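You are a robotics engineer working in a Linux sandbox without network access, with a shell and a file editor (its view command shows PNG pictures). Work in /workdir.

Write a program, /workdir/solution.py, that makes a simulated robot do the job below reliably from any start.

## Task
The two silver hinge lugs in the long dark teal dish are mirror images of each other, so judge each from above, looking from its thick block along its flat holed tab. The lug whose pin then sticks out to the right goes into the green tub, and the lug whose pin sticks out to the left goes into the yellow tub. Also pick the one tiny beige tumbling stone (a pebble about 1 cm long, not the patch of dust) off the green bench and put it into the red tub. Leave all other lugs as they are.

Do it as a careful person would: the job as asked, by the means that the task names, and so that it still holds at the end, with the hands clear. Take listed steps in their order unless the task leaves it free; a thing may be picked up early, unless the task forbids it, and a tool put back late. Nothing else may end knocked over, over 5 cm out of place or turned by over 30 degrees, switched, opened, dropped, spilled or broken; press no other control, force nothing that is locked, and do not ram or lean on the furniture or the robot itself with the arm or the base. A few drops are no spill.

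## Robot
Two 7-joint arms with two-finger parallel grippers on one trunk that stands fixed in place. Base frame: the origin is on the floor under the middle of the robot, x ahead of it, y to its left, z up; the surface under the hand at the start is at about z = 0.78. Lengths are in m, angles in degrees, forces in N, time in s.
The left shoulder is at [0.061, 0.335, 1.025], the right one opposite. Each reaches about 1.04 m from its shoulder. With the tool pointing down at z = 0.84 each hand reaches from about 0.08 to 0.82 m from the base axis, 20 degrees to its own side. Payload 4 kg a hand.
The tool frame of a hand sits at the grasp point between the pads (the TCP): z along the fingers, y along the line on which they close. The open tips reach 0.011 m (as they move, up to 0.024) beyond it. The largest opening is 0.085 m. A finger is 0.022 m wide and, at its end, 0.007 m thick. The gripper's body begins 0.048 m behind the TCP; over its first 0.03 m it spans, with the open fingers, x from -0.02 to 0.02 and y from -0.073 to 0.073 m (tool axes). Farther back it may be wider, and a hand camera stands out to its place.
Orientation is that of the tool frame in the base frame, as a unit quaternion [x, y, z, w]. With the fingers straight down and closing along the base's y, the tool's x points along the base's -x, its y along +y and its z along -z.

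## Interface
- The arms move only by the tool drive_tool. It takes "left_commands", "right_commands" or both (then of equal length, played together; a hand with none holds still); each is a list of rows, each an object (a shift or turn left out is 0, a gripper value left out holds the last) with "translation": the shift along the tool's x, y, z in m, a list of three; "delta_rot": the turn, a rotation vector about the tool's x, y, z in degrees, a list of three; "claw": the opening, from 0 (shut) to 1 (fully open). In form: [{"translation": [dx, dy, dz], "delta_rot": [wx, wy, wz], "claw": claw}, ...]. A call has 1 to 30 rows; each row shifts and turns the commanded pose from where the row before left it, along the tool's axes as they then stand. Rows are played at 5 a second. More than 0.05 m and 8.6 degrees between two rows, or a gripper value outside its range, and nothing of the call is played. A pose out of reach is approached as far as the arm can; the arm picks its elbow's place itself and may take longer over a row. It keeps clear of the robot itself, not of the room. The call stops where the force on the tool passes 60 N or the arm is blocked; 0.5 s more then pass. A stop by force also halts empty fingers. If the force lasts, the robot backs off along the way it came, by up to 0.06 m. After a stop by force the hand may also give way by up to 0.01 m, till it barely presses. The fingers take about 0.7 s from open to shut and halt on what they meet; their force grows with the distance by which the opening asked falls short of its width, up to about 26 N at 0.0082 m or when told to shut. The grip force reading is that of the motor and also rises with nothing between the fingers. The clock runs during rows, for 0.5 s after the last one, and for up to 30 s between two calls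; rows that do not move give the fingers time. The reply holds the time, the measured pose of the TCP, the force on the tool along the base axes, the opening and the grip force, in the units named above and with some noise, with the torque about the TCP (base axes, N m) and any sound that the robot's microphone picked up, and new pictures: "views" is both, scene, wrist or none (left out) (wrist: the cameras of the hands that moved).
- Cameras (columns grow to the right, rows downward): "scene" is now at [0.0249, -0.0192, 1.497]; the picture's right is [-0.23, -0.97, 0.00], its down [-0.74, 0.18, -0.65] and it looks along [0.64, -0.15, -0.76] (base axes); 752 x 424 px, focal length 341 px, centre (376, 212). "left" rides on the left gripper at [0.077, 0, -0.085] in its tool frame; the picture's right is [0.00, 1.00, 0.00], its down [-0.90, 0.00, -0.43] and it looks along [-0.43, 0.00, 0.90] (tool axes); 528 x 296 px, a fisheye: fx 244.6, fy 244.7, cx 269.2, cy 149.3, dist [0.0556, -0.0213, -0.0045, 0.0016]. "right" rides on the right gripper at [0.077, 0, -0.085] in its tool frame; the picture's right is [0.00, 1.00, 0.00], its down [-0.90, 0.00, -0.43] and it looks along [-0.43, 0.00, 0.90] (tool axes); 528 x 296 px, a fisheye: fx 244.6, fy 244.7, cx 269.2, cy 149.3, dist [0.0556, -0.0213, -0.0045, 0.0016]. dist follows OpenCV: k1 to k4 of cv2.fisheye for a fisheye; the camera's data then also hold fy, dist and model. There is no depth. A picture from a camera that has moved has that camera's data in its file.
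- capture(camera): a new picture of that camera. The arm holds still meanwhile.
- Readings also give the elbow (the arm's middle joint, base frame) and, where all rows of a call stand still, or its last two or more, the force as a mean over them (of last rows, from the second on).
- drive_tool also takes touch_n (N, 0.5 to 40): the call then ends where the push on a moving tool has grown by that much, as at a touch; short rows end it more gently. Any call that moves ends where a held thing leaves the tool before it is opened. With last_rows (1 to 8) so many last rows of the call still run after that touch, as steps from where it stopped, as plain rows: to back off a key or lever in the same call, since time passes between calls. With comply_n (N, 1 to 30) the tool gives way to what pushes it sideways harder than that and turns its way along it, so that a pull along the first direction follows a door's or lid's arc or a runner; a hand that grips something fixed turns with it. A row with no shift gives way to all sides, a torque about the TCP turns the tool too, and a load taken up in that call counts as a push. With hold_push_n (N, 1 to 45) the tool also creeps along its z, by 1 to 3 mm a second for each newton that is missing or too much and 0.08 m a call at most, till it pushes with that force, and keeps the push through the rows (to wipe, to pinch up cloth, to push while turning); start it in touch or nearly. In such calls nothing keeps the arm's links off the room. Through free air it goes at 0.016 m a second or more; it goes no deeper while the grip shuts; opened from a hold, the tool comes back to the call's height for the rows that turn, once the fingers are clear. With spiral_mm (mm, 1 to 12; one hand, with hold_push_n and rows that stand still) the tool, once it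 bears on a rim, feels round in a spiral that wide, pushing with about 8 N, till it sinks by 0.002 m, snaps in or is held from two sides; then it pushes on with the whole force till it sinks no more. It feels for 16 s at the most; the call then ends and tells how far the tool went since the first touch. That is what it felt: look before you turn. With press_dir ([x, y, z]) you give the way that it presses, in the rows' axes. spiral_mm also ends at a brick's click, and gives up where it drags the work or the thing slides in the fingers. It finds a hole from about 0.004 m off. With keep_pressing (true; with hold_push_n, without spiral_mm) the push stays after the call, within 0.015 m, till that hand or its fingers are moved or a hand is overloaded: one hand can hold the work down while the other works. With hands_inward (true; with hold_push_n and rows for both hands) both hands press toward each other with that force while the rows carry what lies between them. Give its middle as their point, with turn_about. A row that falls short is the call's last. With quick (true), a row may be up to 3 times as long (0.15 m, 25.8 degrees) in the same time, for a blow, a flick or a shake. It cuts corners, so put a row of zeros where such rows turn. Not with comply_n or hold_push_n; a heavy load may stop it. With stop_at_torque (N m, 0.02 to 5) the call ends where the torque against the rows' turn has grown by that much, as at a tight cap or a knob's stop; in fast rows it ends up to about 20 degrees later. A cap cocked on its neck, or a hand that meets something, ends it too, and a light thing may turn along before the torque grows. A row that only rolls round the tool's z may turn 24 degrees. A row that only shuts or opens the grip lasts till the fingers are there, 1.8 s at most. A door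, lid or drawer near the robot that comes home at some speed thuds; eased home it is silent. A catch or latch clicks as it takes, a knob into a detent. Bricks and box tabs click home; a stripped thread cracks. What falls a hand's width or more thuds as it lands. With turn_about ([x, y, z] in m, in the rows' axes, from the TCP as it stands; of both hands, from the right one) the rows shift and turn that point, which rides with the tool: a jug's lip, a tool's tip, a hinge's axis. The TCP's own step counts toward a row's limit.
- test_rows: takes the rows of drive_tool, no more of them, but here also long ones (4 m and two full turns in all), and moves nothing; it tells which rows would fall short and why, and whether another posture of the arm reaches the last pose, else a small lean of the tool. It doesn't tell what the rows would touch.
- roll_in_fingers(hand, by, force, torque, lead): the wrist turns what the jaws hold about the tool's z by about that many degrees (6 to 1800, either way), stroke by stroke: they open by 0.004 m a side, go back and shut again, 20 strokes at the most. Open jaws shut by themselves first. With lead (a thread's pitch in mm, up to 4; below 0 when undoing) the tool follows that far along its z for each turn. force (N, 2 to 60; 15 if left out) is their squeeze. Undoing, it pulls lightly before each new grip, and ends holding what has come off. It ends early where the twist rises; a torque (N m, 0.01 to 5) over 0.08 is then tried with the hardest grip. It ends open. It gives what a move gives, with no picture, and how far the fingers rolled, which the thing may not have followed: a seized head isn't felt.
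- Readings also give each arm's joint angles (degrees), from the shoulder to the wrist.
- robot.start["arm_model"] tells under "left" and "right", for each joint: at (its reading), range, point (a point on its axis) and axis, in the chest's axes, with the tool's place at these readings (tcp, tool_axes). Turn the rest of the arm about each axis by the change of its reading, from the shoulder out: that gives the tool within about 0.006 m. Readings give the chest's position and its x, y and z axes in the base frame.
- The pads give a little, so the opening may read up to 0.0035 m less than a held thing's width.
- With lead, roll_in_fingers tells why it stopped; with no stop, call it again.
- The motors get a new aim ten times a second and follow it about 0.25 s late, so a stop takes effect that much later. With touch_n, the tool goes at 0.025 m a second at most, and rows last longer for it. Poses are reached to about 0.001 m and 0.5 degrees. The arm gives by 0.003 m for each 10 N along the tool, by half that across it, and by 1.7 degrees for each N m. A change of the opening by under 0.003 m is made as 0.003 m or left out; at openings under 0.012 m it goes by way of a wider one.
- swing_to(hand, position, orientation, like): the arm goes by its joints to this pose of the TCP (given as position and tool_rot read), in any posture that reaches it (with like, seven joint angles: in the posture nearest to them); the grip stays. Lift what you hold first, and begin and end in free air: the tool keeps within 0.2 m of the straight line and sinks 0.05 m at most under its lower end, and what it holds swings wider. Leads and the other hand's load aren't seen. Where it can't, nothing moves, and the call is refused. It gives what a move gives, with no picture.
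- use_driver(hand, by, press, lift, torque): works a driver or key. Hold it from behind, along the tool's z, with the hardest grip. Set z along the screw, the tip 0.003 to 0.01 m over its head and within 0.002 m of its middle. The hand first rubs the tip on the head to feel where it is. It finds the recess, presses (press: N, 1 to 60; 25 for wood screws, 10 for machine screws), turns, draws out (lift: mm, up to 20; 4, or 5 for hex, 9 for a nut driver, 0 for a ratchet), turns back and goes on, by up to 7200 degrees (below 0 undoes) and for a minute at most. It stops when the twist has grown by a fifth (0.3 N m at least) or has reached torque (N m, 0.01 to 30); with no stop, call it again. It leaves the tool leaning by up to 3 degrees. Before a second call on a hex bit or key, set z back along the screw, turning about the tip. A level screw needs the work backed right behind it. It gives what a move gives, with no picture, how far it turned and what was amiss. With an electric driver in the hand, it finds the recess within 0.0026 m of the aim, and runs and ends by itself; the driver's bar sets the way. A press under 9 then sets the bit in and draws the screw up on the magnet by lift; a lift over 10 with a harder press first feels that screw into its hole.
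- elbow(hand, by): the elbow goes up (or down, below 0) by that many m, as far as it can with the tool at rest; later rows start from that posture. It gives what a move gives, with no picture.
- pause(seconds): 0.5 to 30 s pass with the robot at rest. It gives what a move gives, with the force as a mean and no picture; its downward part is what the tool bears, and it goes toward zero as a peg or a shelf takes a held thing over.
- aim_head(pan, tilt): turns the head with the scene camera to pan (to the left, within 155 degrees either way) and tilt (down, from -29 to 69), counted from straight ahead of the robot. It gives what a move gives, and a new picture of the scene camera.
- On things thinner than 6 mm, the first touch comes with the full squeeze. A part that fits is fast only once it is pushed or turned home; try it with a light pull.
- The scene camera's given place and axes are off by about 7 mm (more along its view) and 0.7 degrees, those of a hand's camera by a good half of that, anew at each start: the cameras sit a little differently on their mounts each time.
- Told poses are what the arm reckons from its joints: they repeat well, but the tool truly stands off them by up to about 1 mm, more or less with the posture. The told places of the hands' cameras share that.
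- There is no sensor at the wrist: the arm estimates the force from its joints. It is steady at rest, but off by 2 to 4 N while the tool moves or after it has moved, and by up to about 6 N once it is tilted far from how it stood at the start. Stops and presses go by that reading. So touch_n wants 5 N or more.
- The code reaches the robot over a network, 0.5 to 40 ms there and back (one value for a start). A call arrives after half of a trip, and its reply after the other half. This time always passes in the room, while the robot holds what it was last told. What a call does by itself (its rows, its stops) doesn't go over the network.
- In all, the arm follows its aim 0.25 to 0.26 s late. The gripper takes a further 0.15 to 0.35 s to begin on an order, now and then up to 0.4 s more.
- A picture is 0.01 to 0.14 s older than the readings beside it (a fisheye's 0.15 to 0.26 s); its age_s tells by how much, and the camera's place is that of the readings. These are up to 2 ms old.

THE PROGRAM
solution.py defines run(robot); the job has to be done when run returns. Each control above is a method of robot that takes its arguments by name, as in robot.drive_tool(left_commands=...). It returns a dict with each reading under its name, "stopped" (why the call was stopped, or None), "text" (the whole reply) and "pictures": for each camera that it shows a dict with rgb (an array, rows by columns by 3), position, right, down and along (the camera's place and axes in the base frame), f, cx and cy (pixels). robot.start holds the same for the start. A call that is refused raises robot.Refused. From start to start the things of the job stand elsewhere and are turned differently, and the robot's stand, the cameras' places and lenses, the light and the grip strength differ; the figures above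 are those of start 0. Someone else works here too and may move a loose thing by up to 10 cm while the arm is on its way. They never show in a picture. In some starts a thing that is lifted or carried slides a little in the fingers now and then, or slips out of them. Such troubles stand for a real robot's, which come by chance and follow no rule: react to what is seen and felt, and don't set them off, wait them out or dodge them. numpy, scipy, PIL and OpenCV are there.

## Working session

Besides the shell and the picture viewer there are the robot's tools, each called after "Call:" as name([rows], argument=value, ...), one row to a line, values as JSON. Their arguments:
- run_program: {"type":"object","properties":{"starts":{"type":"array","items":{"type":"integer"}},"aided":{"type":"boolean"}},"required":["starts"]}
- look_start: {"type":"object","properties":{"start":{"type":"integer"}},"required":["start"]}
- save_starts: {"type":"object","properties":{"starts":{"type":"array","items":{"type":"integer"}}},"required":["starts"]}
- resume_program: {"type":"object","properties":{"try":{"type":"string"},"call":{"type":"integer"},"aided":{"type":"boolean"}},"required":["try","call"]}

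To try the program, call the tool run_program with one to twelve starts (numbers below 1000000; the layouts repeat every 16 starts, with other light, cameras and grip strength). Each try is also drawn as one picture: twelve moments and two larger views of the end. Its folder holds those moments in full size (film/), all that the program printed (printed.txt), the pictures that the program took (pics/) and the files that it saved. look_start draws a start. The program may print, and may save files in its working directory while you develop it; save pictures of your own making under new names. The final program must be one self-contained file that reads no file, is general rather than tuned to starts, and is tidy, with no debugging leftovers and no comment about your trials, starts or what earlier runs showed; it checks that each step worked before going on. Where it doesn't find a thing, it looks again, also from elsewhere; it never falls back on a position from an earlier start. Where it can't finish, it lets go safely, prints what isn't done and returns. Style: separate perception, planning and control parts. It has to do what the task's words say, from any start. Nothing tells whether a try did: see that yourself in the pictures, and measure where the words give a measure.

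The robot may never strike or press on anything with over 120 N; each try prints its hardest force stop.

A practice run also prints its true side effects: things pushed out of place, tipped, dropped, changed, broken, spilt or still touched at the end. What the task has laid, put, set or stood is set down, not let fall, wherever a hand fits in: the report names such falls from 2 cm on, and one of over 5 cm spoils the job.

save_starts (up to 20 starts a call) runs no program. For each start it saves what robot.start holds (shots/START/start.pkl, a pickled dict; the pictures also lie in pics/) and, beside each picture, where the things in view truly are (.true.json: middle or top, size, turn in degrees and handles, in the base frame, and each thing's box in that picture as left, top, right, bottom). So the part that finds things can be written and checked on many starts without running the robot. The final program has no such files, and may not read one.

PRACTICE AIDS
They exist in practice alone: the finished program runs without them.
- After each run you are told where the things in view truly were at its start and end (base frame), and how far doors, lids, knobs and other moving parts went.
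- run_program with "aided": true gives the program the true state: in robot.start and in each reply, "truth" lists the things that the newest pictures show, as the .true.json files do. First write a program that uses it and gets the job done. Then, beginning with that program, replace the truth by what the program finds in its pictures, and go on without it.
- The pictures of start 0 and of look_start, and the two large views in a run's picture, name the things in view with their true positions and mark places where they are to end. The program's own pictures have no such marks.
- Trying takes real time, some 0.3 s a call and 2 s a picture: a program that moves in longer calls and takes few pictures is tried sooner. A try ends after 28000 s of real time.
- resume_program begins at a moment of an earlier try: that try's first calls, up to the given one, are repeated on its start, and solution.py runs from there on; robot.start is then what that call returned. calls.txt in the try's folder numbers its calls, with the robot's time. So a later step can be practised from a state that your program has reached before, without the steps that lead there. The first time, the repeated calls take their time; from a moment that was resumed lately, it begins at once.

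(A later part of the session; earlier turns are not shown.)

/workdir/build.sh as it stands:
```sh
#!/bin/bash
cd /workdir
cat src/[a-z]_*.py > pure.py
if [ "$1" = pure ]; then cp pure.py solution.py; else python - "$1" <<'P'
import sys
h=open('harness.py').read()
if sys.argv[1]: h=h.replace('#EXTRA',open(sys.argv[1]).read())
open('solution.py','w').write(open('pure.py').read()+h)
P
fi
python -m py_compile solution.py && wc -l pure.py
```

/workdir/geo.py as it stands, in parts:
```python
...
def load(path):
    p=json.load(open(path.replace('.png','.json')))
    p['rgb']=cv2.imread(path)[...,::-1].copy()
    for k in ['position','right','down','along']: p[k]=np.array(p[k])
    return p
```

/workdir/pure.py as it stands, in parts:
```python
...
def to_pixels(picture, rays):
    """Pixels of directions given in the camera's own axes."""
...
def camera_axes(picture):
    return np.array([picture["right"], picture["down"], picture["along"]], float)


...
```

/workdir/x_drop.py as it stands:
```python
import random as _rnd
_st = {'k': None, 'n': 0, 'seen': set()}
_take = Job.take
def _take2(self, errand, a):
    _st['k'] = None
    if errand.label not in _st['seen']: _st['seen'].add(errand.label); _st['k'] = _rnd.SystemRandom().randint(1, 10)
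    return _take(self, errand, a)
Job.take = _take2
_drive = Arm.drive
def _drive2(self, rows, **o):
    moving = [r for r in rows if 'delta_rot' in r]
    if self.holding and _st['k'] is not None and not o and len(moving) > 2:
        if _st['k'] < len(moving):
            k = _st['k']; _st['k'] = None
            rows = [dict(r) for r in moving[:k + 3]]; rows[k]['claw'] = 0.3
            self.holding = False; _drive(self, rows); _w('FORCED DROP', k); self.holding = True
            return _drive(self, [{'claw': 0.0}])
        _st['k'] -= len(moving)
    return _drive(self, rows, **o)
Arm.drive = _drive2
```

Call:
run_program(starts=[1000,1001,1002,1003,1004,1005,1006,1007,1008,1009,1010,1011], aided=false)

```text
start 1000: the program ran to its end; ended at 146 s after 122 calls; force stops 0; side effects: none; picture: runs/033_start1000/film.png
truly, at the start (base frame, m): hinge lug middle [0.605, -0.22, 0.792], turned -90.0 degrees; good tub middle [0.77, -0.08, 0.807], turned -90.0 degrees; mirrored hinge lug middle [0.615, -0.28, 0.792], turned -90.0 degrees; mirror tub middle [0.752, -0.3, 0.807], turned 109.0 degrees; scrap tub middle [0.575, 0.22, 0.807], turned -90.0 degrees; hinge lug middle [0.675, 0.148, 0.798], turned -35.0 degrees; hinge lug middle [0.676, 0.16, 0.788], turned -56.0 degrees; hinge lug middle [0.679, 0.13, 0.793], turned -19.0 degrees; hinge lug middle [0.689, 0.183, 0.794], turned -132.0 degrees; hinge lug middle [0.603, 0.441, 0.799], turned -160.0 degrees; hinge lug middle [0.701, 0.16, 0.796], turned 23.0 degrees; pinless hinge lug middle [0.69, 0.148, 0.793], turned 93.0 degrees; hinge lug middle [0.689, 0.118, 0.8], turned 131.0 degrees; hinge lug middle [0.713, 0.159, 0.793], turned 137.0 degrees; hinge lug middle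 [0.58, 0.438, 0.788], turned 67.0 degrees; hinge lug middle [0.588, 0.433, 0.794], turned 135.0 degrees
truly, at the end (base frame, m): good tub middle [0.77, -0.08, 0.807], turned -90.0 degrees; mirror tub middle [0.752, -0.3, 0.807], turned 109.0 degrees; tumbling stone middle [0.571, 0.22, 0.787], turned 5.0 degrees; scrap tub middle [0.575, 0.22, 0.807], turned -90.0 degrees; hinge lug middle [0.603, 0.441, 0.799], turned -160.0 degrees; hinge lug middle [0.58, 0.438, 0.788], turned 67.0 degrees; hinge lug middle [0.584, 0.447, 0.792], turned -84.0 degrees; hinge lug middle [0.588, 0.433, 0.794], turned 135.0 degrees; hinge lug middle [0.591, 0.471, 0.794], turned 119.0 degrees; hinge lug middle [0.617, 0.457, 0.807], turned 88.0 degrees; hinge lug middle [0.574, 0.518, 0.788], turned -108.0 degrees; hinge lug middle [0.606, 0.463, 0.788], turned 98.0 degrees; hinge lug middle [0.615, 0.428, 0.79], turned -74.0 degrees; hinge lug middle [0.627, 0.448, 0.793], turned 38.0 degrees; hinge lug middle [0.599, 0.498, 0.79], turned 70.0 degrees; hinge lug middle [0.599, 0.527, 0.79], turned 64.0 degrees
truly, parts that move: count key slides from 0 (shut) to 5 (open) mm: -0 at the start, -0 to -0 on the way, -0 at the end; reset key slides from 0 (shut) to 5 (open) mm: -0 at the start, -0 to -0 on the way, -0 at the end
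Done: set the lug with its pin to the right down in the green tub
Done: set the lug with its pin to the left down in the yellow tub
Done: set the stone down in the red tub

start 1001: the program ran to its end; ended at 132 s after 111 calls; force stops 0; side effects: none; picture: runs/033_start1001/film.png
truly, at the start (base frame, m): hinge lug middle [0.555, -0.22, 0.792], turned -90.0 degrees; good tub middle [0.72, -0.08, 0.807], turned -90.0 degrees; mirrored hinge lug middle [0.565, -0.28, 0.792], turned -90.0 degrees; mirror tub middle [0.72, -0.26, 0.807], turned -90.0 degrees; scrap tub middle [0.525, 0.22, 0.807], turned -90.0 degrees; dark teal weighing dish middle [0.56, -0.24, 0.802], turned -90.0 degrees; hinge lug middle [0.625, 0.148, 0.798], turned -35.0 degrees; hinge lug middle [0.629, 0.13, 0.793], turned -19.0 degrees; hinge lug middle [0.626, 0.16, 0.788], turned -56.0 degrees; hinge lug middle [0.639, 0.118, 0.8], turned 131.0 degrees; hinge lug middle [0.64, 0.087, 0.808], turned 80.0 degrees; hinge lug middle [0.639, 0.183, 0.794], turned -132.0 degrees; hinge lug middle [0.657, 0.132, 0.808], turned 140.0 degrees; hinge lug middle [0.651, 0.16, 0.796], turned 23.0 degrees; hinge lug middle [0.663, 0.159, 0.793], turned 137.0 degrees; hinge lug middle [0.636, 0.118, 0.79], turned -140.0 degrees
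truly, at the end (base frame, m): hinge lug middle [0.712, -0.09, 0.792], turned -91.0 degrees; good tub middle [0.72, -0.08, 0.807], turned -90.0 degrees; mirrored hinge lug middle [0.718, -0.271, 0.792], turned -105.0 degrees; mirror tub middle [0.72, -0.26, 0.807], turned -90.0 degrees; tumbling stone middle [0.521, 0.218, 0.787], turned 40.0 degrees; scrap tub middle [0.525, 0.22, 0.807], turned -90.0 degrees; hinge lug middle [0.553, 0.441, 0.799], turned -160.0 degrees; hinge lug middle [0.53, 0.438, 0.788], turned 67.0 degrees; hinge lug middle [0.534, 0.447, 0.792], turned -84.0 degrees; hinge lug middle [0.538, 0.433, 0.794], turned 135.0 degrees; hinge lug middle [0.567, 0.457, 0.807], turned 88.0 degrees; hinge lug middle [0.541, 0.472, 0.794], turned 119.0 degrees; hinge lug middle [0.577, 0.448, 0.793], turned 38.0 degrees; hinge lug middle [0.556, 0.463, 0.788], turned 98.0 degrees; hinge lug middle [0.565, 0.429, 0.79], turned -74.0 degrees; hinge lug middle [0.524, 0.518, 0.788], turned -108.0 degrees
Done: set the lug with its pin to the right down in the green tub
Done: set the lug with its pin to the left down in the yellow tub
Done: set the stone down in the red tub

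start 1002: the program ran to its end; ended at 134 s after 107 calls; force stops 0; side effects: none; picture: runs/033_start1002/film.png
truly, at the start (base frame, m): hinge lug middle [0.605, -0.27, 0.792], turned -90.0 degrees; good tub middle [0.77, -0.13, 0.807], turned -90.0 degrees; mirrored hinge lug middle [0.615, -0.33, 0.792], turned -90.0 degrees; mirror tub middle [0.768, -0.367, 0.807], turned 113.0 degrees; scrap tub middle [0.575, 0.17, 0.807], turned -90.0 degrees; dark teal weighing dish middle [0.61, -0.29, 0.802], turned -90.0 degrees; hinge lug middle [0.675, 0.098, 0.798], turned -35.0 degrees; hinge lug middle [0.679, 0.08, 0.793], turned -19.0 degrees; hinge lug middle [0.676, 0.11, 0.788], turned -56.0 degrees; hinge lug middle [0.69, 0.037, 0.808], turned 80.0 degrees; hinge lug middle [0.689, 0.068, 0.8], turned 131.0 degrees; hinge lug middle [0.689, 0.133, 0.794], turned -132.0 degrees; hinge lug middle [0.701, 0.11, 0.796], turned 23.0 degrees; hinge lug middle [0.686, 0.068, 0.79], turned -140.0 degrees; hinge lug middle [0.707, 0.082, 0.808], turned 140.0 degrees; hinge lug middle [0.713, 0.109, 0.793], turned 137.0 degrees
truly, at the end (base frame, m): good tub middle [0.77, -0.13, 0.807], turned -90.0 degrees; mirror tub middle [0.768, -0.367, 0.807], turned 113.0 degrees; tumbling stone middle [0.572, 0.166, 0.787], turned -176.0 degrees; scrap tub middle [0.575, 0.17, 0.807], turned -90.0 degrees; hinge lug middle [0.603, 0.391, 0.799], turned -160.0 degrees; hinge lug middle [0.58, 0.388, 0.788], turned 67.0 degrees; hinge lug middle [0.584, 0.397, 0.792], turned -84.0 degrees; hinge lug middle [0.574, 0.468, 0.788], turned -108.0 degrees; hinge lug middle [0.591, 0.421, 0.794], turned 119.0 degrees; hinge lug middle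 [0.588, 0.383, 0.794], turned 135.0 degrees; hinge lug middle [0.617, 0.407, 0.807], turned 88.0 degrees; hinge lug middle [0.599, 0.448, 0.79], turned 70.0 degrees; hinge lug middle [0.606, 0.413, 0.788], turned 98.0 degrees; hinge lug middle [0.599, 0.477, 0.79], turned 64.0 degrees; hinge lug middle [0.615, 0.378, 0.79], turned -74.0 degrees; hinge lug middle [0.627, 0.398, 0.793], turned 38.0 degrees
truly, parts that move: count key slides from 0 (shut) to 5 (open) mm: -0 at the start, -0 to -0 on the way, -0 at the end; reset key slides from 0 (shut) to 5 (open) mm: -0 at the start, -0 to -0 on the way, -0 at the end
Done: set the lug with its pin to the right down in the green tub
Done: set the lug with its pin to the left down in the yellow tub
Done: set the stone down in the red tub

start 1003: the program ran to its end; ended at 138 s after 113 calls; force stops 0; side effects: none; picture: runs/033_start1003/film.png
truly, at the start (base frame, m): hinge lug middle [0.605, -0.22, 0.792], turned -90.0 degrees; good tub middle [0.77, -0.08, 0.807], turned -90.0 degrees; mirrored hinge lug middle [0.615, -0.28, 0.792], turned -90.0 degrees; mirror tub middle [0.767, -0.328, 0.807], turned 142.0 degrees; scrap tub middle [0.575, 0.22, 0.807], turned -90.0 degrees; dark teal weighing dish middle [0.61, -0.24, 0.802], turned -90.0 degrees; hinge lug middle [0.69, 0.087, 0.808], turned 80.0 degrees; hinge lug middle [0.679, 0.13, 0.793], turned -19.0 degrees; hinge lug middle [0.688, 0.061, 0.808], turned 158.0 degrees; hinge lug middle [0.675, 0.148, 0.798], turned -35.0 degrees; hinge lug middle [0.689, 0.118, 0.8], turned 131.0 degrees; hinge lug middle [0.68, 0.076, 0.781], turned 114.0 degrees; hinge lug middle [0.694, 0.064, 0.802], turned 34.0 degrees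; hinge lug middle [0.676, 0.16, 0.788], turned -56.0 degrees; hinge lug middle [0.712, 0.095, 0.803], turned 97.0 degrees; hinge lug middle [0.686, 0.118, 0.79], turned -140.0 degrees
truly, at the end (base frame, m): good tub middle [0.77, -0.08, 0.807], turned -90.0 degrees; mirrored hinge lug middle [0.772, -0.324, 0.792], turned 150.0 degrees; mirror tub middle [0.767, -0.328, 0.807], turned 142.0 degrees; tumbling stone middle [0.572, 0.216, 0.787], turned -178.0 degrees; scrap tub middle [0.575, 0.22, 0.807], turned -90.0 degrees; hinge lug middle [0.603, 0.441, 0.799], turned -160.0 degrees; hinge lug middle [0.58, 0.438, 0.788], turned 67.0 degrees; hinge lug middle [0.584, 0.447, 0.792], turned -84.0 degrees; hinge lug middle [0.588, 0.433, 0.794], turned 135.0 degrees; hinge lug middle [0.591, 0.471, 0.794], turned 119.0 degrees; hinge lug middle [0.617, 0.457, 0.807], turned 88.0 degrees; hinge lug middle [0.574, 0.518, 0.788], turned -108.0 degrees; hinge lug middle [0.606, 0.463, 0.788], turned 98.0 degrees; hinge lug middle [0.615, 0.428, 0.79], turned -74.0 degrees; hinge lug middle [0.627, 0.448, 0.793], turned 38.0 degrees; hinge lug middle [0.599, 0.498, 0.79], turned 70.0 degrees
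truly, parts that move: count key slides from 0 (shut) to 5 (open) mm: -0 at the start, -0 to -0 on the way, -0 at the end; reset key slides from 0 (shut) to 5 (open) mm: -0 at the start, -0 to -0 on the way, -0 at the end
Done: set the lug with its pin to the right down in the green tub
Done: set the lug with its pin to the left down in the yellow tub
Done: set the stone down in the red tub

start 1004: the program ran to its end; ended at 135 s after 107 calls; force stops 0; side effects: none; picture: runs/033_start1004/film.png
truly, at the start (base frame, m): hinge lug middle [0.605, -0.27, 0.792], turned -90.0 degrees; good tub middle [0.77, -0.13, 0.807], turned -90.0 degrees; mirrored hinge lug middle [0.615, -0.33, 0.792], turned -90.0 degrees; mirror tub middle [0.79, -0.357, 0.807], turned 45.0 degrees; scrap tub middle [0.575, 0.17, 0.807], turned -90.0 degrees; hinge lug middle [0.675, 0.098, 0.798], turned -35.0 degrees; hinge lug middle [0.679, 0.08, 0.793], turned -19.0 degrees; hinge lug middle [0.69, 0.037, 0.808], turned 80.0 degrees; hinge lug middle [0.689, 0.068, 0.8], turned 131.0 degrees; hinge lug middle [0.689, 0.133, 0.794], turned -132.0 degrees; pinless hinge lug middle [0.69, 0.098, 0.793], turned 93.0 degrees; hinge lug middle [0.686, 0.068, 0.79], turned -140.0 degrees; hinge lug middle [0.701, 0.11, 0.796], turned 23.0 degrees; hinge lug middle [0.707, 0.082, 0.808], turned 140.0 degrees; hinge lug middle [0.688, 0.011, 0.808], turned 158.0 degrees; hinge lug middle [0.713, 0.109, 0.793], turned 137.0 degrees
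truly, at the end (base frame, m): hinge lug middle [0.764, -0.139, 0.792], turned -92.0 degrees; good tub middle [0.77, -0.13, 0.807], turned -90.0 degrees; mirrored hinge lug middle [0.799, -0.365, 0.792], turned -136.0 degrees; mirror tub middle [0.79, -0.357, 0.807], turned 45.0 degrees; tumbling stone middle [0.571, 0.167, 0.787], turned 13.0 degrees; scrap tub middle [0.575, 0.17, 0.807], turned -90.0 degrees; hinge lug middle [0.603, 0.391, 0.799], turned -160.0 degrees; hinge lug middle [0.58, 0.388, 0.788], turned 67.0 degrees; hinge lug middle [0.574, 0.468, 0.788], turned -108.0 degrees; hinge lug middle [0.584, 0.397, 0.792], turned -84.0 degrees; hinge lug middle [0.591, 0.421, 0.794], turned 119.0 degrees; hinge lug middle [0.588, 0.383, 0.794], turned 135.0 degrees; hinge lug middle [0.617, 0.407, 0.807], turned 88.0 degrees; hinge lug middle [0.599, 0.448, 0.79], turned 70.0 degrees; hinge lug middle [0.606, 0.413, 0.788], turned 98.0 degrees; hinge lug middle [0.599, 0.477, 0.79], turned 64.0 degrees
truly, parts that move: count key slides from 0 (shut) to 5 (open) mm: -0 at the start, -0 to -0 on the way, -0 at the end; reset key slides from 0 (shut) to 5 (open) mm: -0 at the start, -0 to -0 on the way, -0 at the end
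Done: set the lug with its pin to the right down in the green tub
Done: set the lug with its pin to the left down in the yellow tub
Done: set the stone down in the red tub

start 1005: the program ran to its end; ended at 142 s after 112 calls; force stops 0; side effects: none; picture: runs/033_start1005/film.png
truly, at the start (base frame, m): hinge lug middle [0.605, -0.22, 0.792], turned -90.0 degrees; good tub middle [0.77, -0.08, 0.807], turned -90.0 degrees; mirrored hinge lug middle [0.615, -0.28, 0.792], turned -90.0 degrees; mirror tub middle [0.768, -0.371, 0.807], turned 121.0 degrees; scrap tub middle [0.575, 0.22, 0.807], turned -90.0 degrees; dark teal weighing dish middle [0.61, -0.24, 0.802], turned -90.0 degrees
truly, at the end (base frame, m): good tub middle [0.77, -0.08, 0.807], turned -90.0 degrees; mirrored hinge lug middle [0.76, -0.363, 0.792], turned 120.0 degrees; mirror tub middle [0.768, -0.371, 0.807], turned 121.0 degrees; tumbling stone middle [0.572, 0.219, 0.787], turned 160.0 degrees; scrap tub middle [0.575, 0.22, 0.807], turned -90.0 degrees; hinge lug middle [0.603, 0.441, 0.799], turned -160.0 degrees; hinge lug middle [0.58, 0.438, 0.788], turned 67.0 degrees; hinge lug middle [0.584, 0.447, 0.792], turned -84.0 degrees; hinge lug middle [0.588, 0.433, 0.794], turned 135.0 degrees; hinge lug middle [0.591, 0.471, 0.794], turned 119.0 degrees; hinge lug middle [0.617, 0.457, 0.807], turned 88.0 degrees; hinge lug middle [0.574, 0.518, 0.788], turned -108.0 degrees; hinge lug middle [0.606, 0.463, 0.788], turned 98.0 degrees; hinge lug middle [0.615, 0.428, 0.79], turned -74.0 degrees; hinge lug middle [0.627, 0.448, 0.793], turned 38.0 degrees; hinge lug middle [0.599, 0.498, 0.79], turned 70.0 degrees
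truly, parts that move: count key slides from 0 (shut) to 5 (open) mm: -0 at the start, -0 to -0 on the way, -0 at the end; reset key slides from 0 (shut) to 5 (open) mm: -0 at the start, -0 to -0 on the way, -0 at the end
Done: set the lug with its pin to the right down in the green tub
Done: set the lug with its pin to the left down in the yellow tub
Done: set the stone down in the red tub

start 1006: the program ran to its end; ended at 131 s after 105 calls; force stops 0; side effects: none; picture: runs/033_start1006/film.png
truly, at the start (base frame, m): hinge lug middle [0.605, -0.27, 0.792], turned -90.0 degrees; good tub middle [0.77, -0.13, 0.807], turned -90.0 degrees; mirrored hinge lug middle [0.615, -0.33, 0.792], turned -90.0 degrees; mirror tub middle [0.77, -0.31, 0.807], turned -90.0 degrees; scrap tub middle [0.575, 0.17, 0.807], turned -90.0 degrees; dark teal weighing dish middle [0.61, -0.29, 0.802], turned -90.0 degrees
truly, at the end (base frame, m): good tub middle [0.77, -0.13, 0.807], turned -90.0 degrees; mirror tub middle [0.77, -0.31, 0.807], turned -90.0 degrees; tumbling stone middle [0.571, 0.169, 0.787], turned 124.0 degrees; scrap tub middle [0.575, 0.17, 0.807], turned -90.0 degrees; hinge lug middle [0.603, 0.391, 0.799], turned -160.0 degrees; hinge lug middle [0.58, 0.388, 0.788], turned 67.0 degrees; hinge lug middle [0.584, 0.397, 0.792], turned -84.0 degrees; hinge lug middle [0.591, 0.421, 0.794], turned 119.0 degrees; hinge lug middle [0.574, 0.468, 0.788], turned -108.0 degrees; hinge lug middle [0.588, 0.383, 0.794], turned 135.0 degrees; hinge lug middle [0.617, 0.407, 0.807], turned 88.0 degrees; hinge lug middle [0.599, 0.448, 0.79], turned 70.0 degrees; hinge lug middle [0.606, 0.413, 0.788], turned 98.0 degrees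; hinge lug middle [0.599, 0.477, 0.79], turned 64.0 degrees; hinge lug middle [0.615, 0.378, 0.79], turned -74.0 degrees; hinge lug middle [0.627, 0.398, 0.793], turned 38.0 degrees
truly, parts that move: count key slides from 0 (shut) to 5 (open) mm: -0 at the start, -0 to -0 on the way, -0 at the end
Done: set the lug with its pin to the right down in the green tub
Done: set the lug with its pin to the left down in the yellow tub
Done: set the stone down in the red tub

start 1007: the program ran to its end; ended at 137 s after 109 calls; force stops 0; side effects: none; picture: runs/033_start1007/film.png
truly, at the start (base frame, m): hinge lug middle [0.605, -0.27, 0.792], turned -90.0 degrees; good tub middle [0.77, -0.13, 0.807], turned -90.0 degrees; mirrored hinge lug middle [0.615, -0.33, 0.792], turned -90.0 degrees; mirror tub middle [0.782, -0.413, 0.807], turned 140.0 degrees; scrap tub middle [0.575, 0.17, 0.807], turned -90.0 degrees; dark teal weighing dish middle [0.61, -0.29, 0.802], turned -90.0 degrees; hinge lug middle [0.675, 0.098, 0.798], turned -35.0 degrees; hinge lug middle [0.679, 0.08, 0.793], turned -19.0 degrees; hinge lug middle [0.676, 0.11, 0.788], turned -56.0 degrees; hinge lug middle [0.69, 0.037, 0.808], turned 80.0 degrees; hinge lug middle [0.689, 0.068, 0.8], turned 131.0 degrees; hinge lug middle [0.689, 0.133, 0.794], turned -132.0 degrees; hinge lug middle [0.686, 0.068, 0.79], turned -140.0 degrees; hinge lug middle [0.701, 0.11, 0.796], turned 23.0 degrees; hinge lug middle [0.707, 0.082, 0.808], turned 140.0 degrees; hinge lug middle [0.688, 0.011, 0.808], turned 158.0 degrees
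truly, at the end (base frame, m): good tub middle [0.77, -0.13, 0.807], turned -90.0 degrees; mirrored hinge lug middle [0.786, -0.409, 0.792], turned 153.0 degrees; mirror tub middle [0.782, -0.413, 0.807], turned 140.0 degrees; tumbling stone middle [0.573, 0.169, 0.787], turned 10.0 degrees; scrap tub middle [0.575, 0.17, 0.807], turned -90.0 degrees; hinge lug middle [0.603, 0.391, 0.799], turned -160.0 degrees; hinge lug middle [0.58, 0.388, 0.788], turned 67.0 degrees; hinge lug middle [0.574, 0.468, 0.788], turned -108.0 degrees; hinge lug middle [0.584, 0.397, 0.792], turned -84.0 degrees; hinge lug middle [0.591, 0.421, 0.794], turned 119.0 degrees; hinge lug middle [0.588, 0.383, 0.794], turned 135.0 degrees; hinge lug middle [0.617, 0.407, 0.807], turned 88.0 degrees; hinge lug middle [0.599, 0.448, 0.79], turned 70.0 degrees; hinge lug middle [0.606, 0.413, 0.788], turned 98.0 degrees; hinge lug middle [0.599, 0.477, 0.79], turned 64.0 degrees; hinge lug middle [0.615, 0.378, 0.79], turned -74.0 degrees
truly, parts that move: count key slides from 0 (shut) to 5 (open) mm: -0 at the start, -0 to -0 on the way, -0 at the end; reset key slides from 0 (shut) to 5 (open) mm: -0 at the start, -0 to -0 on the way, -0 at the end
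Done: set the lug with its pin to the right down in the green tub
Done: set the lug with its pin to the left down in the yellow tub
Done: set the stone down in the red tub

start 1008: the program ran to its end; ended at 134 s after 108 calls; force stops 0; side effects: none; picture: runs/033_start1008/film.png
truly, at the start (base frame, m): hinge lug middle [0.605, -0.32, 0.792], turned -90.0 degrees; good tub middle [0.77, -0.18, 0.807], turned -90.0 degrees; mirrored hinge lug middle [0.615, -0.38, 0.792], turned -90.0 degrees; mirror tub middle [0.766, -0.371, 0.807], turned -25.0 degrees; scrap tub middle [0.575, 0.12, 0.807], turned -90.0 degrees; dark teal weighing dish middle [0.61, -0.34, 0.802], turned -90.0 degrees; hinge lug middle [0.69, -0.013, 0.808], turned 80.0 degrees; hinge lug middle [0.675, 0.048, 0.798], turned -35.0 degrees; hinge lug middle [0.679, 0.03, 0.793], turned -19.0 degrees; hinge lug middle [0.689, 0.018, 0.8], turned 131.0 degrees; hinge lug middle [0.688, -0.039, 0.808], turned 158.0 degrees; hinge lug middle [0.676, 0.06, 0.788], turned -56.0 degrees; hinge lug middle [0.707, 0.032, 0.808], turned 140.0 degrees; hinge lug middle [0.712, -0.005, 0.803], turned 97.0 degrees; hinge lug middle [0.686, 0.018, 0.79], turned -140.0 degrees; hinge lug middle [0.68, -0.024, 0.781], turned 114.0 degrees
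truly, at the end (base frame, m): hinge lug middle [0.762, -0.189, 0.792], turned -92.0 degrees; good tub middle [0.77, -0.18, 0.807], turned -90.0 degrees; mirrored hinge lug middle [0.771, -0.369, 0.792], turned 162.0 degrees; mirror tub middle [0.766, -0.371, 0.807], turned -25.0 degrees; tumbling stone middle [0.573, 0.117, 0.787], turned -156.0 degrees; scrap tub middle [0.575, 0.12, 0.807], turned -90.0 degrees; hinge lug middle [0.574, 0.418, 0.788], turned -108.0 degrees; hinge lug middle [0.591, 0.371, 0.794], turned 119.0 degrees; hinge lug middle [0.603, 0.341, 0.799], turned -160.0 degrees; hinge lug middle [0.58, 0.338, 0.788], turned 67.0 degrees; hinge lug middle [0.584, 0.347, 0.792], turned -84.0 degrees; hinge lug middle [0.599, 0.427, 0.79], turned 64.0 degrees; hinge lug middle [0.599, 0.398, 0.79], turned 70.0 degrees; hinge lug middle [0.617, 0.357, 0.807], turned 88.0 degrees; dark teal weighing dish middle [0.61, -0.34, 0.802], turned -90.0 degrees; hinge lug middle [0.588, 0.333, 0.794], turned 135.0 degrees
truly, parts that move: count key slides from 0 (shut) to 5 (open) mm: -0 at the start, -0 to -0 on the way, -0 at the end
Done: set the lug with its pin to the right down in the green tub
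Done: set the lug with its pin to the left down in the yellow tub
Done: set the stone down in the red tub

start 1009: the program ran to its end; ended at 137 s after 108 calls; force stops 0; side effects: none; picture: runs/033_start1009/film.png
truly, at the start (base frame, m): hinge lug middle [0.605, -0.27, 0.792], turned -90.0 degrees; good tub middle [0.77, -0.13, 0.807], turned -90.0 degrees; mirrored hinge lug middle [0.615, -0.33, 0.792], turned -90.0 degrees; mirror tub middle [0.79, -0.352, 0.807], turned 80.0 degrees; scrap tub middle [0.575, 0.17, 0.807], turned -90.0 degrees; dark teal weighing dish middle [0.61, -0.29, 0.802], turned -90.0 degrees; hinge lug middle [0.675, 0.098, 0.798], turned -35.0 degrees; hinge lug middle [0.679, 0.08, 0.793], turned -19.0 degrees; hinge lug middle [0.69, 0.037, 0.808], turned 80.0 degrees; hinge lug middle [0.689, 0.068, 0.8], turned 131.0 degrees; hinge lug middle [0.689, 0.133, 0.794], turned -132.0 degrees; hinge lug middle [0.707, 0.082, 0.808], turned 140.0 degrees; hinge lug middle [0.701, 0.11, 0.796], turned 23.0 degrees; hinge lug middle [0.686, 0.068, 0.79], turned -140.0 degrees; hinge lug middle [0.688, 0.011, 0.808], turned 158.0 degrees; hinge lug middle [0.713, 0.109, 0.793], turned 137.0 degrees
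truly, at the end (base frame, m): good tub middle [0.77, -0.13, 0.807], turned -90.0 degrees; mirror tub middle [0.79, -0.352, 0.807], turned 80.0 degrees; tumbling stone middle [0.571, 0.169, 0.787], turned -63.0 degrees; scrap tub middle [0.575, 0.17, 0.807], turned -90.0 degrees; hinge lug middle [0.603, 0.391, 0.799], turned -160.0 degrees; hinge lug middle [0.58, 0.388, 0.788], turned 67.0 degrees; hinge lug middle [0.574, 0.468, 0.788], turned -108.0 degrees; hinge lug middle [0.584, 0.397, 0.792], turned -84.0 degrees; hinge lug middle [0.591, 0.421, 0.794], turned 119.0 degrees; hinge lug middle [0.588, 0.383, 0.794], turned 135.0 degrees; hinge lug middle [0.617, 0.407, 0.807], turned 88.0 degrees; hinge lug middle [0.599, 0.448, 0.79], turned 70.0 degrees; hinge lug middle [0.606, 0.413, 0.788], turned 98.0 degrees; hinge lug middle [0.599, 0.477, 0.79], turned 64.0 degrees; hinge lug middle [0.615, 0.378, 0.79], turned -74.0 degrees; hinge lug middle [0.627, 0.398, 0.793], turned 38.0 degrees
truly, parts that move: count key slides from 0 (shut) to 5 (open) mm: -0 at the start, -0 to -0 on the way, -0 at the end; reset key slides from 0 (shut) to 5 (open) mm: -0 at the start, -0 to -0 on the way, -0 at the end
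Done: set the lug with its pin to the right down in the green tub
Done: set the lug with its pin to the left down in the yellow tub
Done: set the stone down in the red tub

start 1010: the program ran to its end; ended at 136 s after 112 calls; force stops 0; side effects: none; picture: runs/033_start1010/film.png
truly, at the start (base frame, m): hinge lug middle [0.605, -0.22, 0.792], turned -90.0 degrees; good tub middle [0.77, -0.08, 0.807], turned -90.0 degrees; mirrored hinge lug middle [0.615, -0.28, 0.792], turned -90.0 degrees; mirror tub middle [0.792, -0.316, 0.807], turned 24.0 degrees; scrap tub middle [0.575, 0.22, 0.807], turned -90.0 degrees; dark teal weighing dish middle [0.61, -0.24, 0.802], turned -90.0 degrees; hinge lug middle [0.675, 0.148, 0.798], turned -35.0 degrees; hinge lug middle [0.679, 0.13, 0.793], turned -19.0 degrees; hinge lug middle [0.69, 0.087, 0.808], turned 80.0 degrees; hinge lug middle [0.676, 0.16, 0.788], turned -56.0 degrees; hinge lug middle [0.689, 0.118, 0.8], turned 131.0 degrees; hinge lug middle [0.688, 0.061, 0.808], turned 158.0 degrees; hinge lug middle [0.686, 0.118, 0.79], turned -140.0 degrees; hinge lug middle [0.68, 0.076, 0.781], turned 114.0 degrees; hinge lug middle [0.689, 0.183, 0.794], turned -132.0 degrees; hinge lug middle [0.707, 0.132, 0.808], turned 140.0 degrees
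truly, at the end (base frame, m): hinge lug middle [0.761, -0.089, 0.792], turned -91.0 degrees; good tub middle [0.77, -0.08, 0.807], turned -90.0 degrees; mirrored hinge lug middle [0.797, -0.325, 0.792], turned -150.0 degrees; mirror tub middle [0.792, -0.316, 0.807], turned 24.0 degrees; tumbling stone middle [0.57, 0.22, 0.787], turned 5.0 degrees; scrap tub middle [0.575, 0.22, 0.807], turned -90.0 degrees; hinge lug middle [0.603, 0.441, 0.799], turned -160.0 degrees; hinge lug middle [0.58, 0.438, 0.788], turned 67.0 degrees; hinge lug middle [0.584, 0.447, 0.792], turned -84.0 degrees; hinge lug middle [0.588, 0.433, 0.794], turned 135.0 degrees; hinge lug middle [0.591, 0.471, 0.794], turned 119.0 degrees; hinge lug middle [0.617, 0.457, 0.807], turned 88.0 degrees; hinge lug middle [0.574, 0.518, 0.788], turned -108.0 degrees; hinge lug middle [0.606, 0.463, 0.788], turned 98.0 degrees; hinge lug middle [0.615, 0.428, 0.79], turned -74.0 degrees; hinge lug middle [0.627, 0.448, 0.793], turned 38.0 degrees
truly, parts that move: count key slides from 0 (shut) to 5 (open) mm: -0 at the start, -0 to -0 on the way, -0 at the end; reset key slides from 0 (shut) to 5 (open) mm: -0 at the start, -0 to -0 on the way, -0 at the end
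Done: set the lug with its pin to the right down in the green tub
Done: set the lug with its pin to the left down in the yellow tub
Done: set the stone down in the red tub

start 1011: the program ran to its end; ended at 128 s after 105 calls; force stops 0; side effects: none; picture: runs/033_start1011/film.png
truly, at the start (base frame, m): hinge lug middle [0.605, -0.22, 0.792], turned -90.0 degrees; good tub middle [0.77, -0.08, 0.807], turned -90.0 degrees; mirrored hinge lug middle [0.615, -0.28, 0.792], turned -90.0 degrees; mirror tub middle [0.766, -0.304, 0.807], turned -127.0 degrees; scrap tub middle [0.575, 0.22, 0.807], turned -90.0 degrees; dark teal weighing dish middle [0.61, -0.24, 0.802], turned -90.0 degrees; hinge lug middle [0.675, 0.148, 0.798], turned -35.0 degrees; hinge lug middle [0.679, 0.13, 0.793], turned -19.0 degrees; hinge lug middle [0.69, 0.087, 0.808], turned 80.0 degrees; hinge lug middle [0.689, 0.118, 0.8], turned 131.0 degrees; hinge lug middle [0.689, 0.183, 0.794], turned -132.0 degrees; hinge lug middle [0.686, 0.118, 0.79], turned -140.0 degrees; hinge lug middle [0.701, 0.16, 0.796], turned 23.0 degrees; hinge lug middle [0.707, 0.132, 0.808], turned 140.0 degrees; hinge lug middle [0.688, 0.061, 0.808], turned 158.0 degrees; hinge lug middle [0.713, 0.159, 0.793], turned 137.0 degrees
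truly, at the end (base frame, m): good tub middle [0.77, -0.08, 0.807], turned -90.0 degrees; mirrored hinge lug middle [0.762, -0.312, 0.792], turned -118.0 degrees; mirror tub middle [0.766, -0.304, 0.807], turned -127.0 degrees; tumbling stone middle [0.571, 0.22, 0.787], turned -66.0 degrees; scrap tub middle [0.575, 0.22, 0.807], turned -90.0 degrees; hinge lug middle [0.603, 0.441, 0.799], turned -160.0 degrees; hinge lug middle [0.58, 0.438, 0.788], turned 67.0 degrees; hinge lug middle [0.584, 0.447, 0.792], turned -84.0 degrees; hinge lug middle [0.588, 0.433, 0.794], turned 135.0 degrees; hinge lug middle [0.591, 0.471, 0.794], turned 119.0 degrees; hinge lug middle [0.617, 0.457, 0.807], turned 88.0 degrees; hinge lug middle [0.574, 0.518, 0.788], turned -108.0 degrees; hinge lug middle [0.606, 0.463, 0.788], turned 98.0 degrees; hinge lug middle [0.615, 0.428, 0.79], turned -74.0 degrees; hinge lug middle [0.627, 0.448, 0.793], turned 38.0 degrees; hinge lug middle [0.599, 0.498, 0.79], turned 70.0 degrees
truly, parts that move: reset key slides from 0 (shut) to 5 (open) mm: -0 at the start, -0 to -0 on the way, -0 at the end
Done: set the lug with its pin to the right down in the green tub
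Done: set the lug with its pin to the left down in the yellow tub
Done: set the stone down in the red tub
```

```bash
cd /workdir && ls runs/033_start1000/pics | head -8; cat > /tmp/chk.py <<'P'
import sys,glob,json,re
sys.path.insert(0,'/workdir')
from pure import *
from PIL import Image, ImageDraw
T={1000:((.77,-.08),(.752,-.3),(.575,.22)),1001:((.72,-.08),(.72,-.26),(.525,.22)),1002:((.77,-.13),(.768,-.367),(.575,.17)),1003:((.77,-.08),(.767,-.328),(.575,.22)),
1004:((.77,-.13),(.79,-.357),(.575,.17)),1005:((.77,-.08),(.768,-.371),(.575,.22)),1006:((.77,-.13),(.77,-.31),(.575,.17)),1007:((.77,-.13),(.782,-.413),(.575,.17)),
1008:((.77,-.18),(.766,-.371),(.575,.12)),1009:((.77,-.13),(.79,-.352),(.575,.17)),1010:((.77,-.08),(.792,-.316),(.575,.22)),1011:((.77,-.08),(.766,-.304),(.575,.22))}
S=210; out=Image.new('RGB',(6*S,6*S))
for k,(n,tubs) in enumerate(T.items()):
    pics=[]
    for j in sorted(glob.glob(f'runs/033_start{n}/pics/*.json')):
        if 'true' in j or 'scene' in j: continue
        d=json.load(open(j)); d['file']=j[:-5]+'.png'; pics.append(d)
    for i,xy in enumerate(tubs):
        c=[p for p in pics if p['position'][2]<1.02 and np.linalg.norm(np.array(p['position'][:2])-xy)<0.14]
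        def aim(p):
            a=np.array(p['along']);o=np.array(p['position']);return np.linalg.norm((o+a*(0.785-o[2])/a[2])[:2]-xy)
        p=[p for p in c if aim(p)<0.075][-1]
        rgb=np.array(Image.open(p['file']).convert('RGB'))
        g=np.linspace(0.04,-0.04,S); X,Y=np.meshgrid(xy[0]+g,xy[1]+g,indexing='ij')
        px=to_pixels(p,(np.stack([X,Y,np.full_like(X,0.789)],-1)-p['position'])@camera_axes(p).T).astype(np.float32)
        im=Image.fromarray(cv2.remap(rgb,px,None,cv2.INTER_CUBIC)); ImageDraw.Draw(im).text((3,3),f"{n} {p['file'].split('/')[-1][:3]}",fill='white')
        out.paste(im,(((k%2)*3+i)*S,(k//2)*S))
out.save('/tmp/chk.png')
P
python /tmp/chk.py; cmp solution.py runs/033_start1000/solution.py && echo same; cat runs/033_*/printed.txt | sort | uniq -c
```

```text
000_left.json
000_left.png
000_right.json
000_right.png
000_scene.json
000_scene.png
007_right.json
007_right.png
same
     12 Done: set the lug with its pin to the left down in the yellow tub
     12 Done: set the lug with its pin to the right down in the green tub
     12 Done: set the stone down in the red tub
```

View /tmp/chk.png

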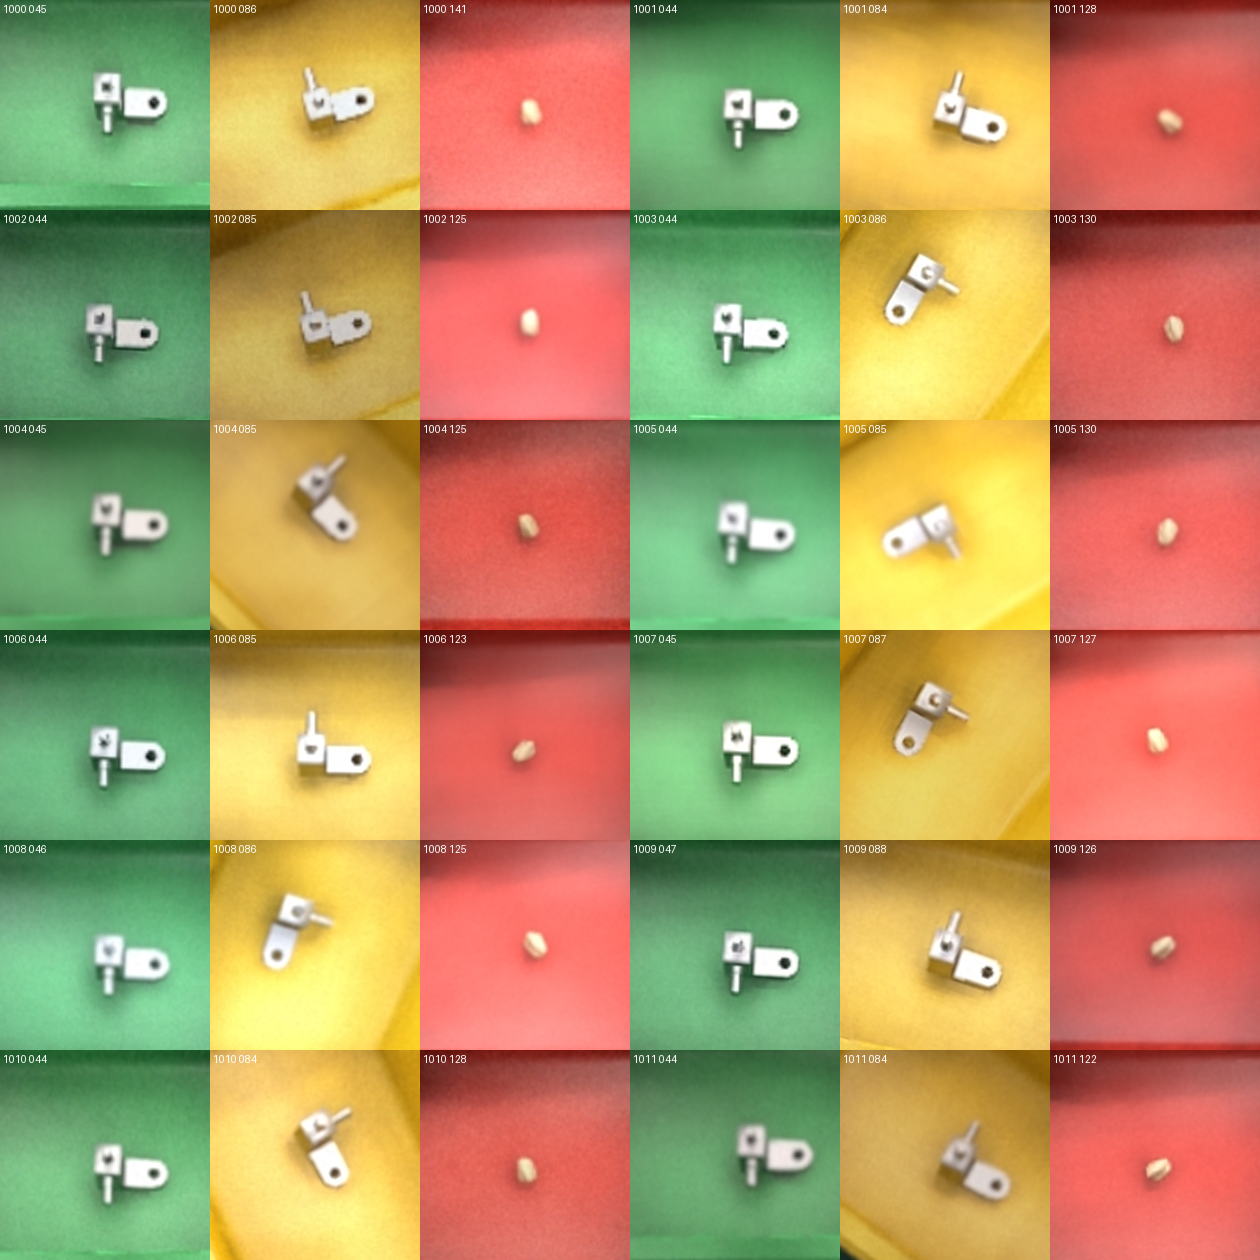

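```bash
cd /workdir && cp solution.py final_candidate.py && ./build.sh x_drop.py
```

```text
1450 pure.py
```

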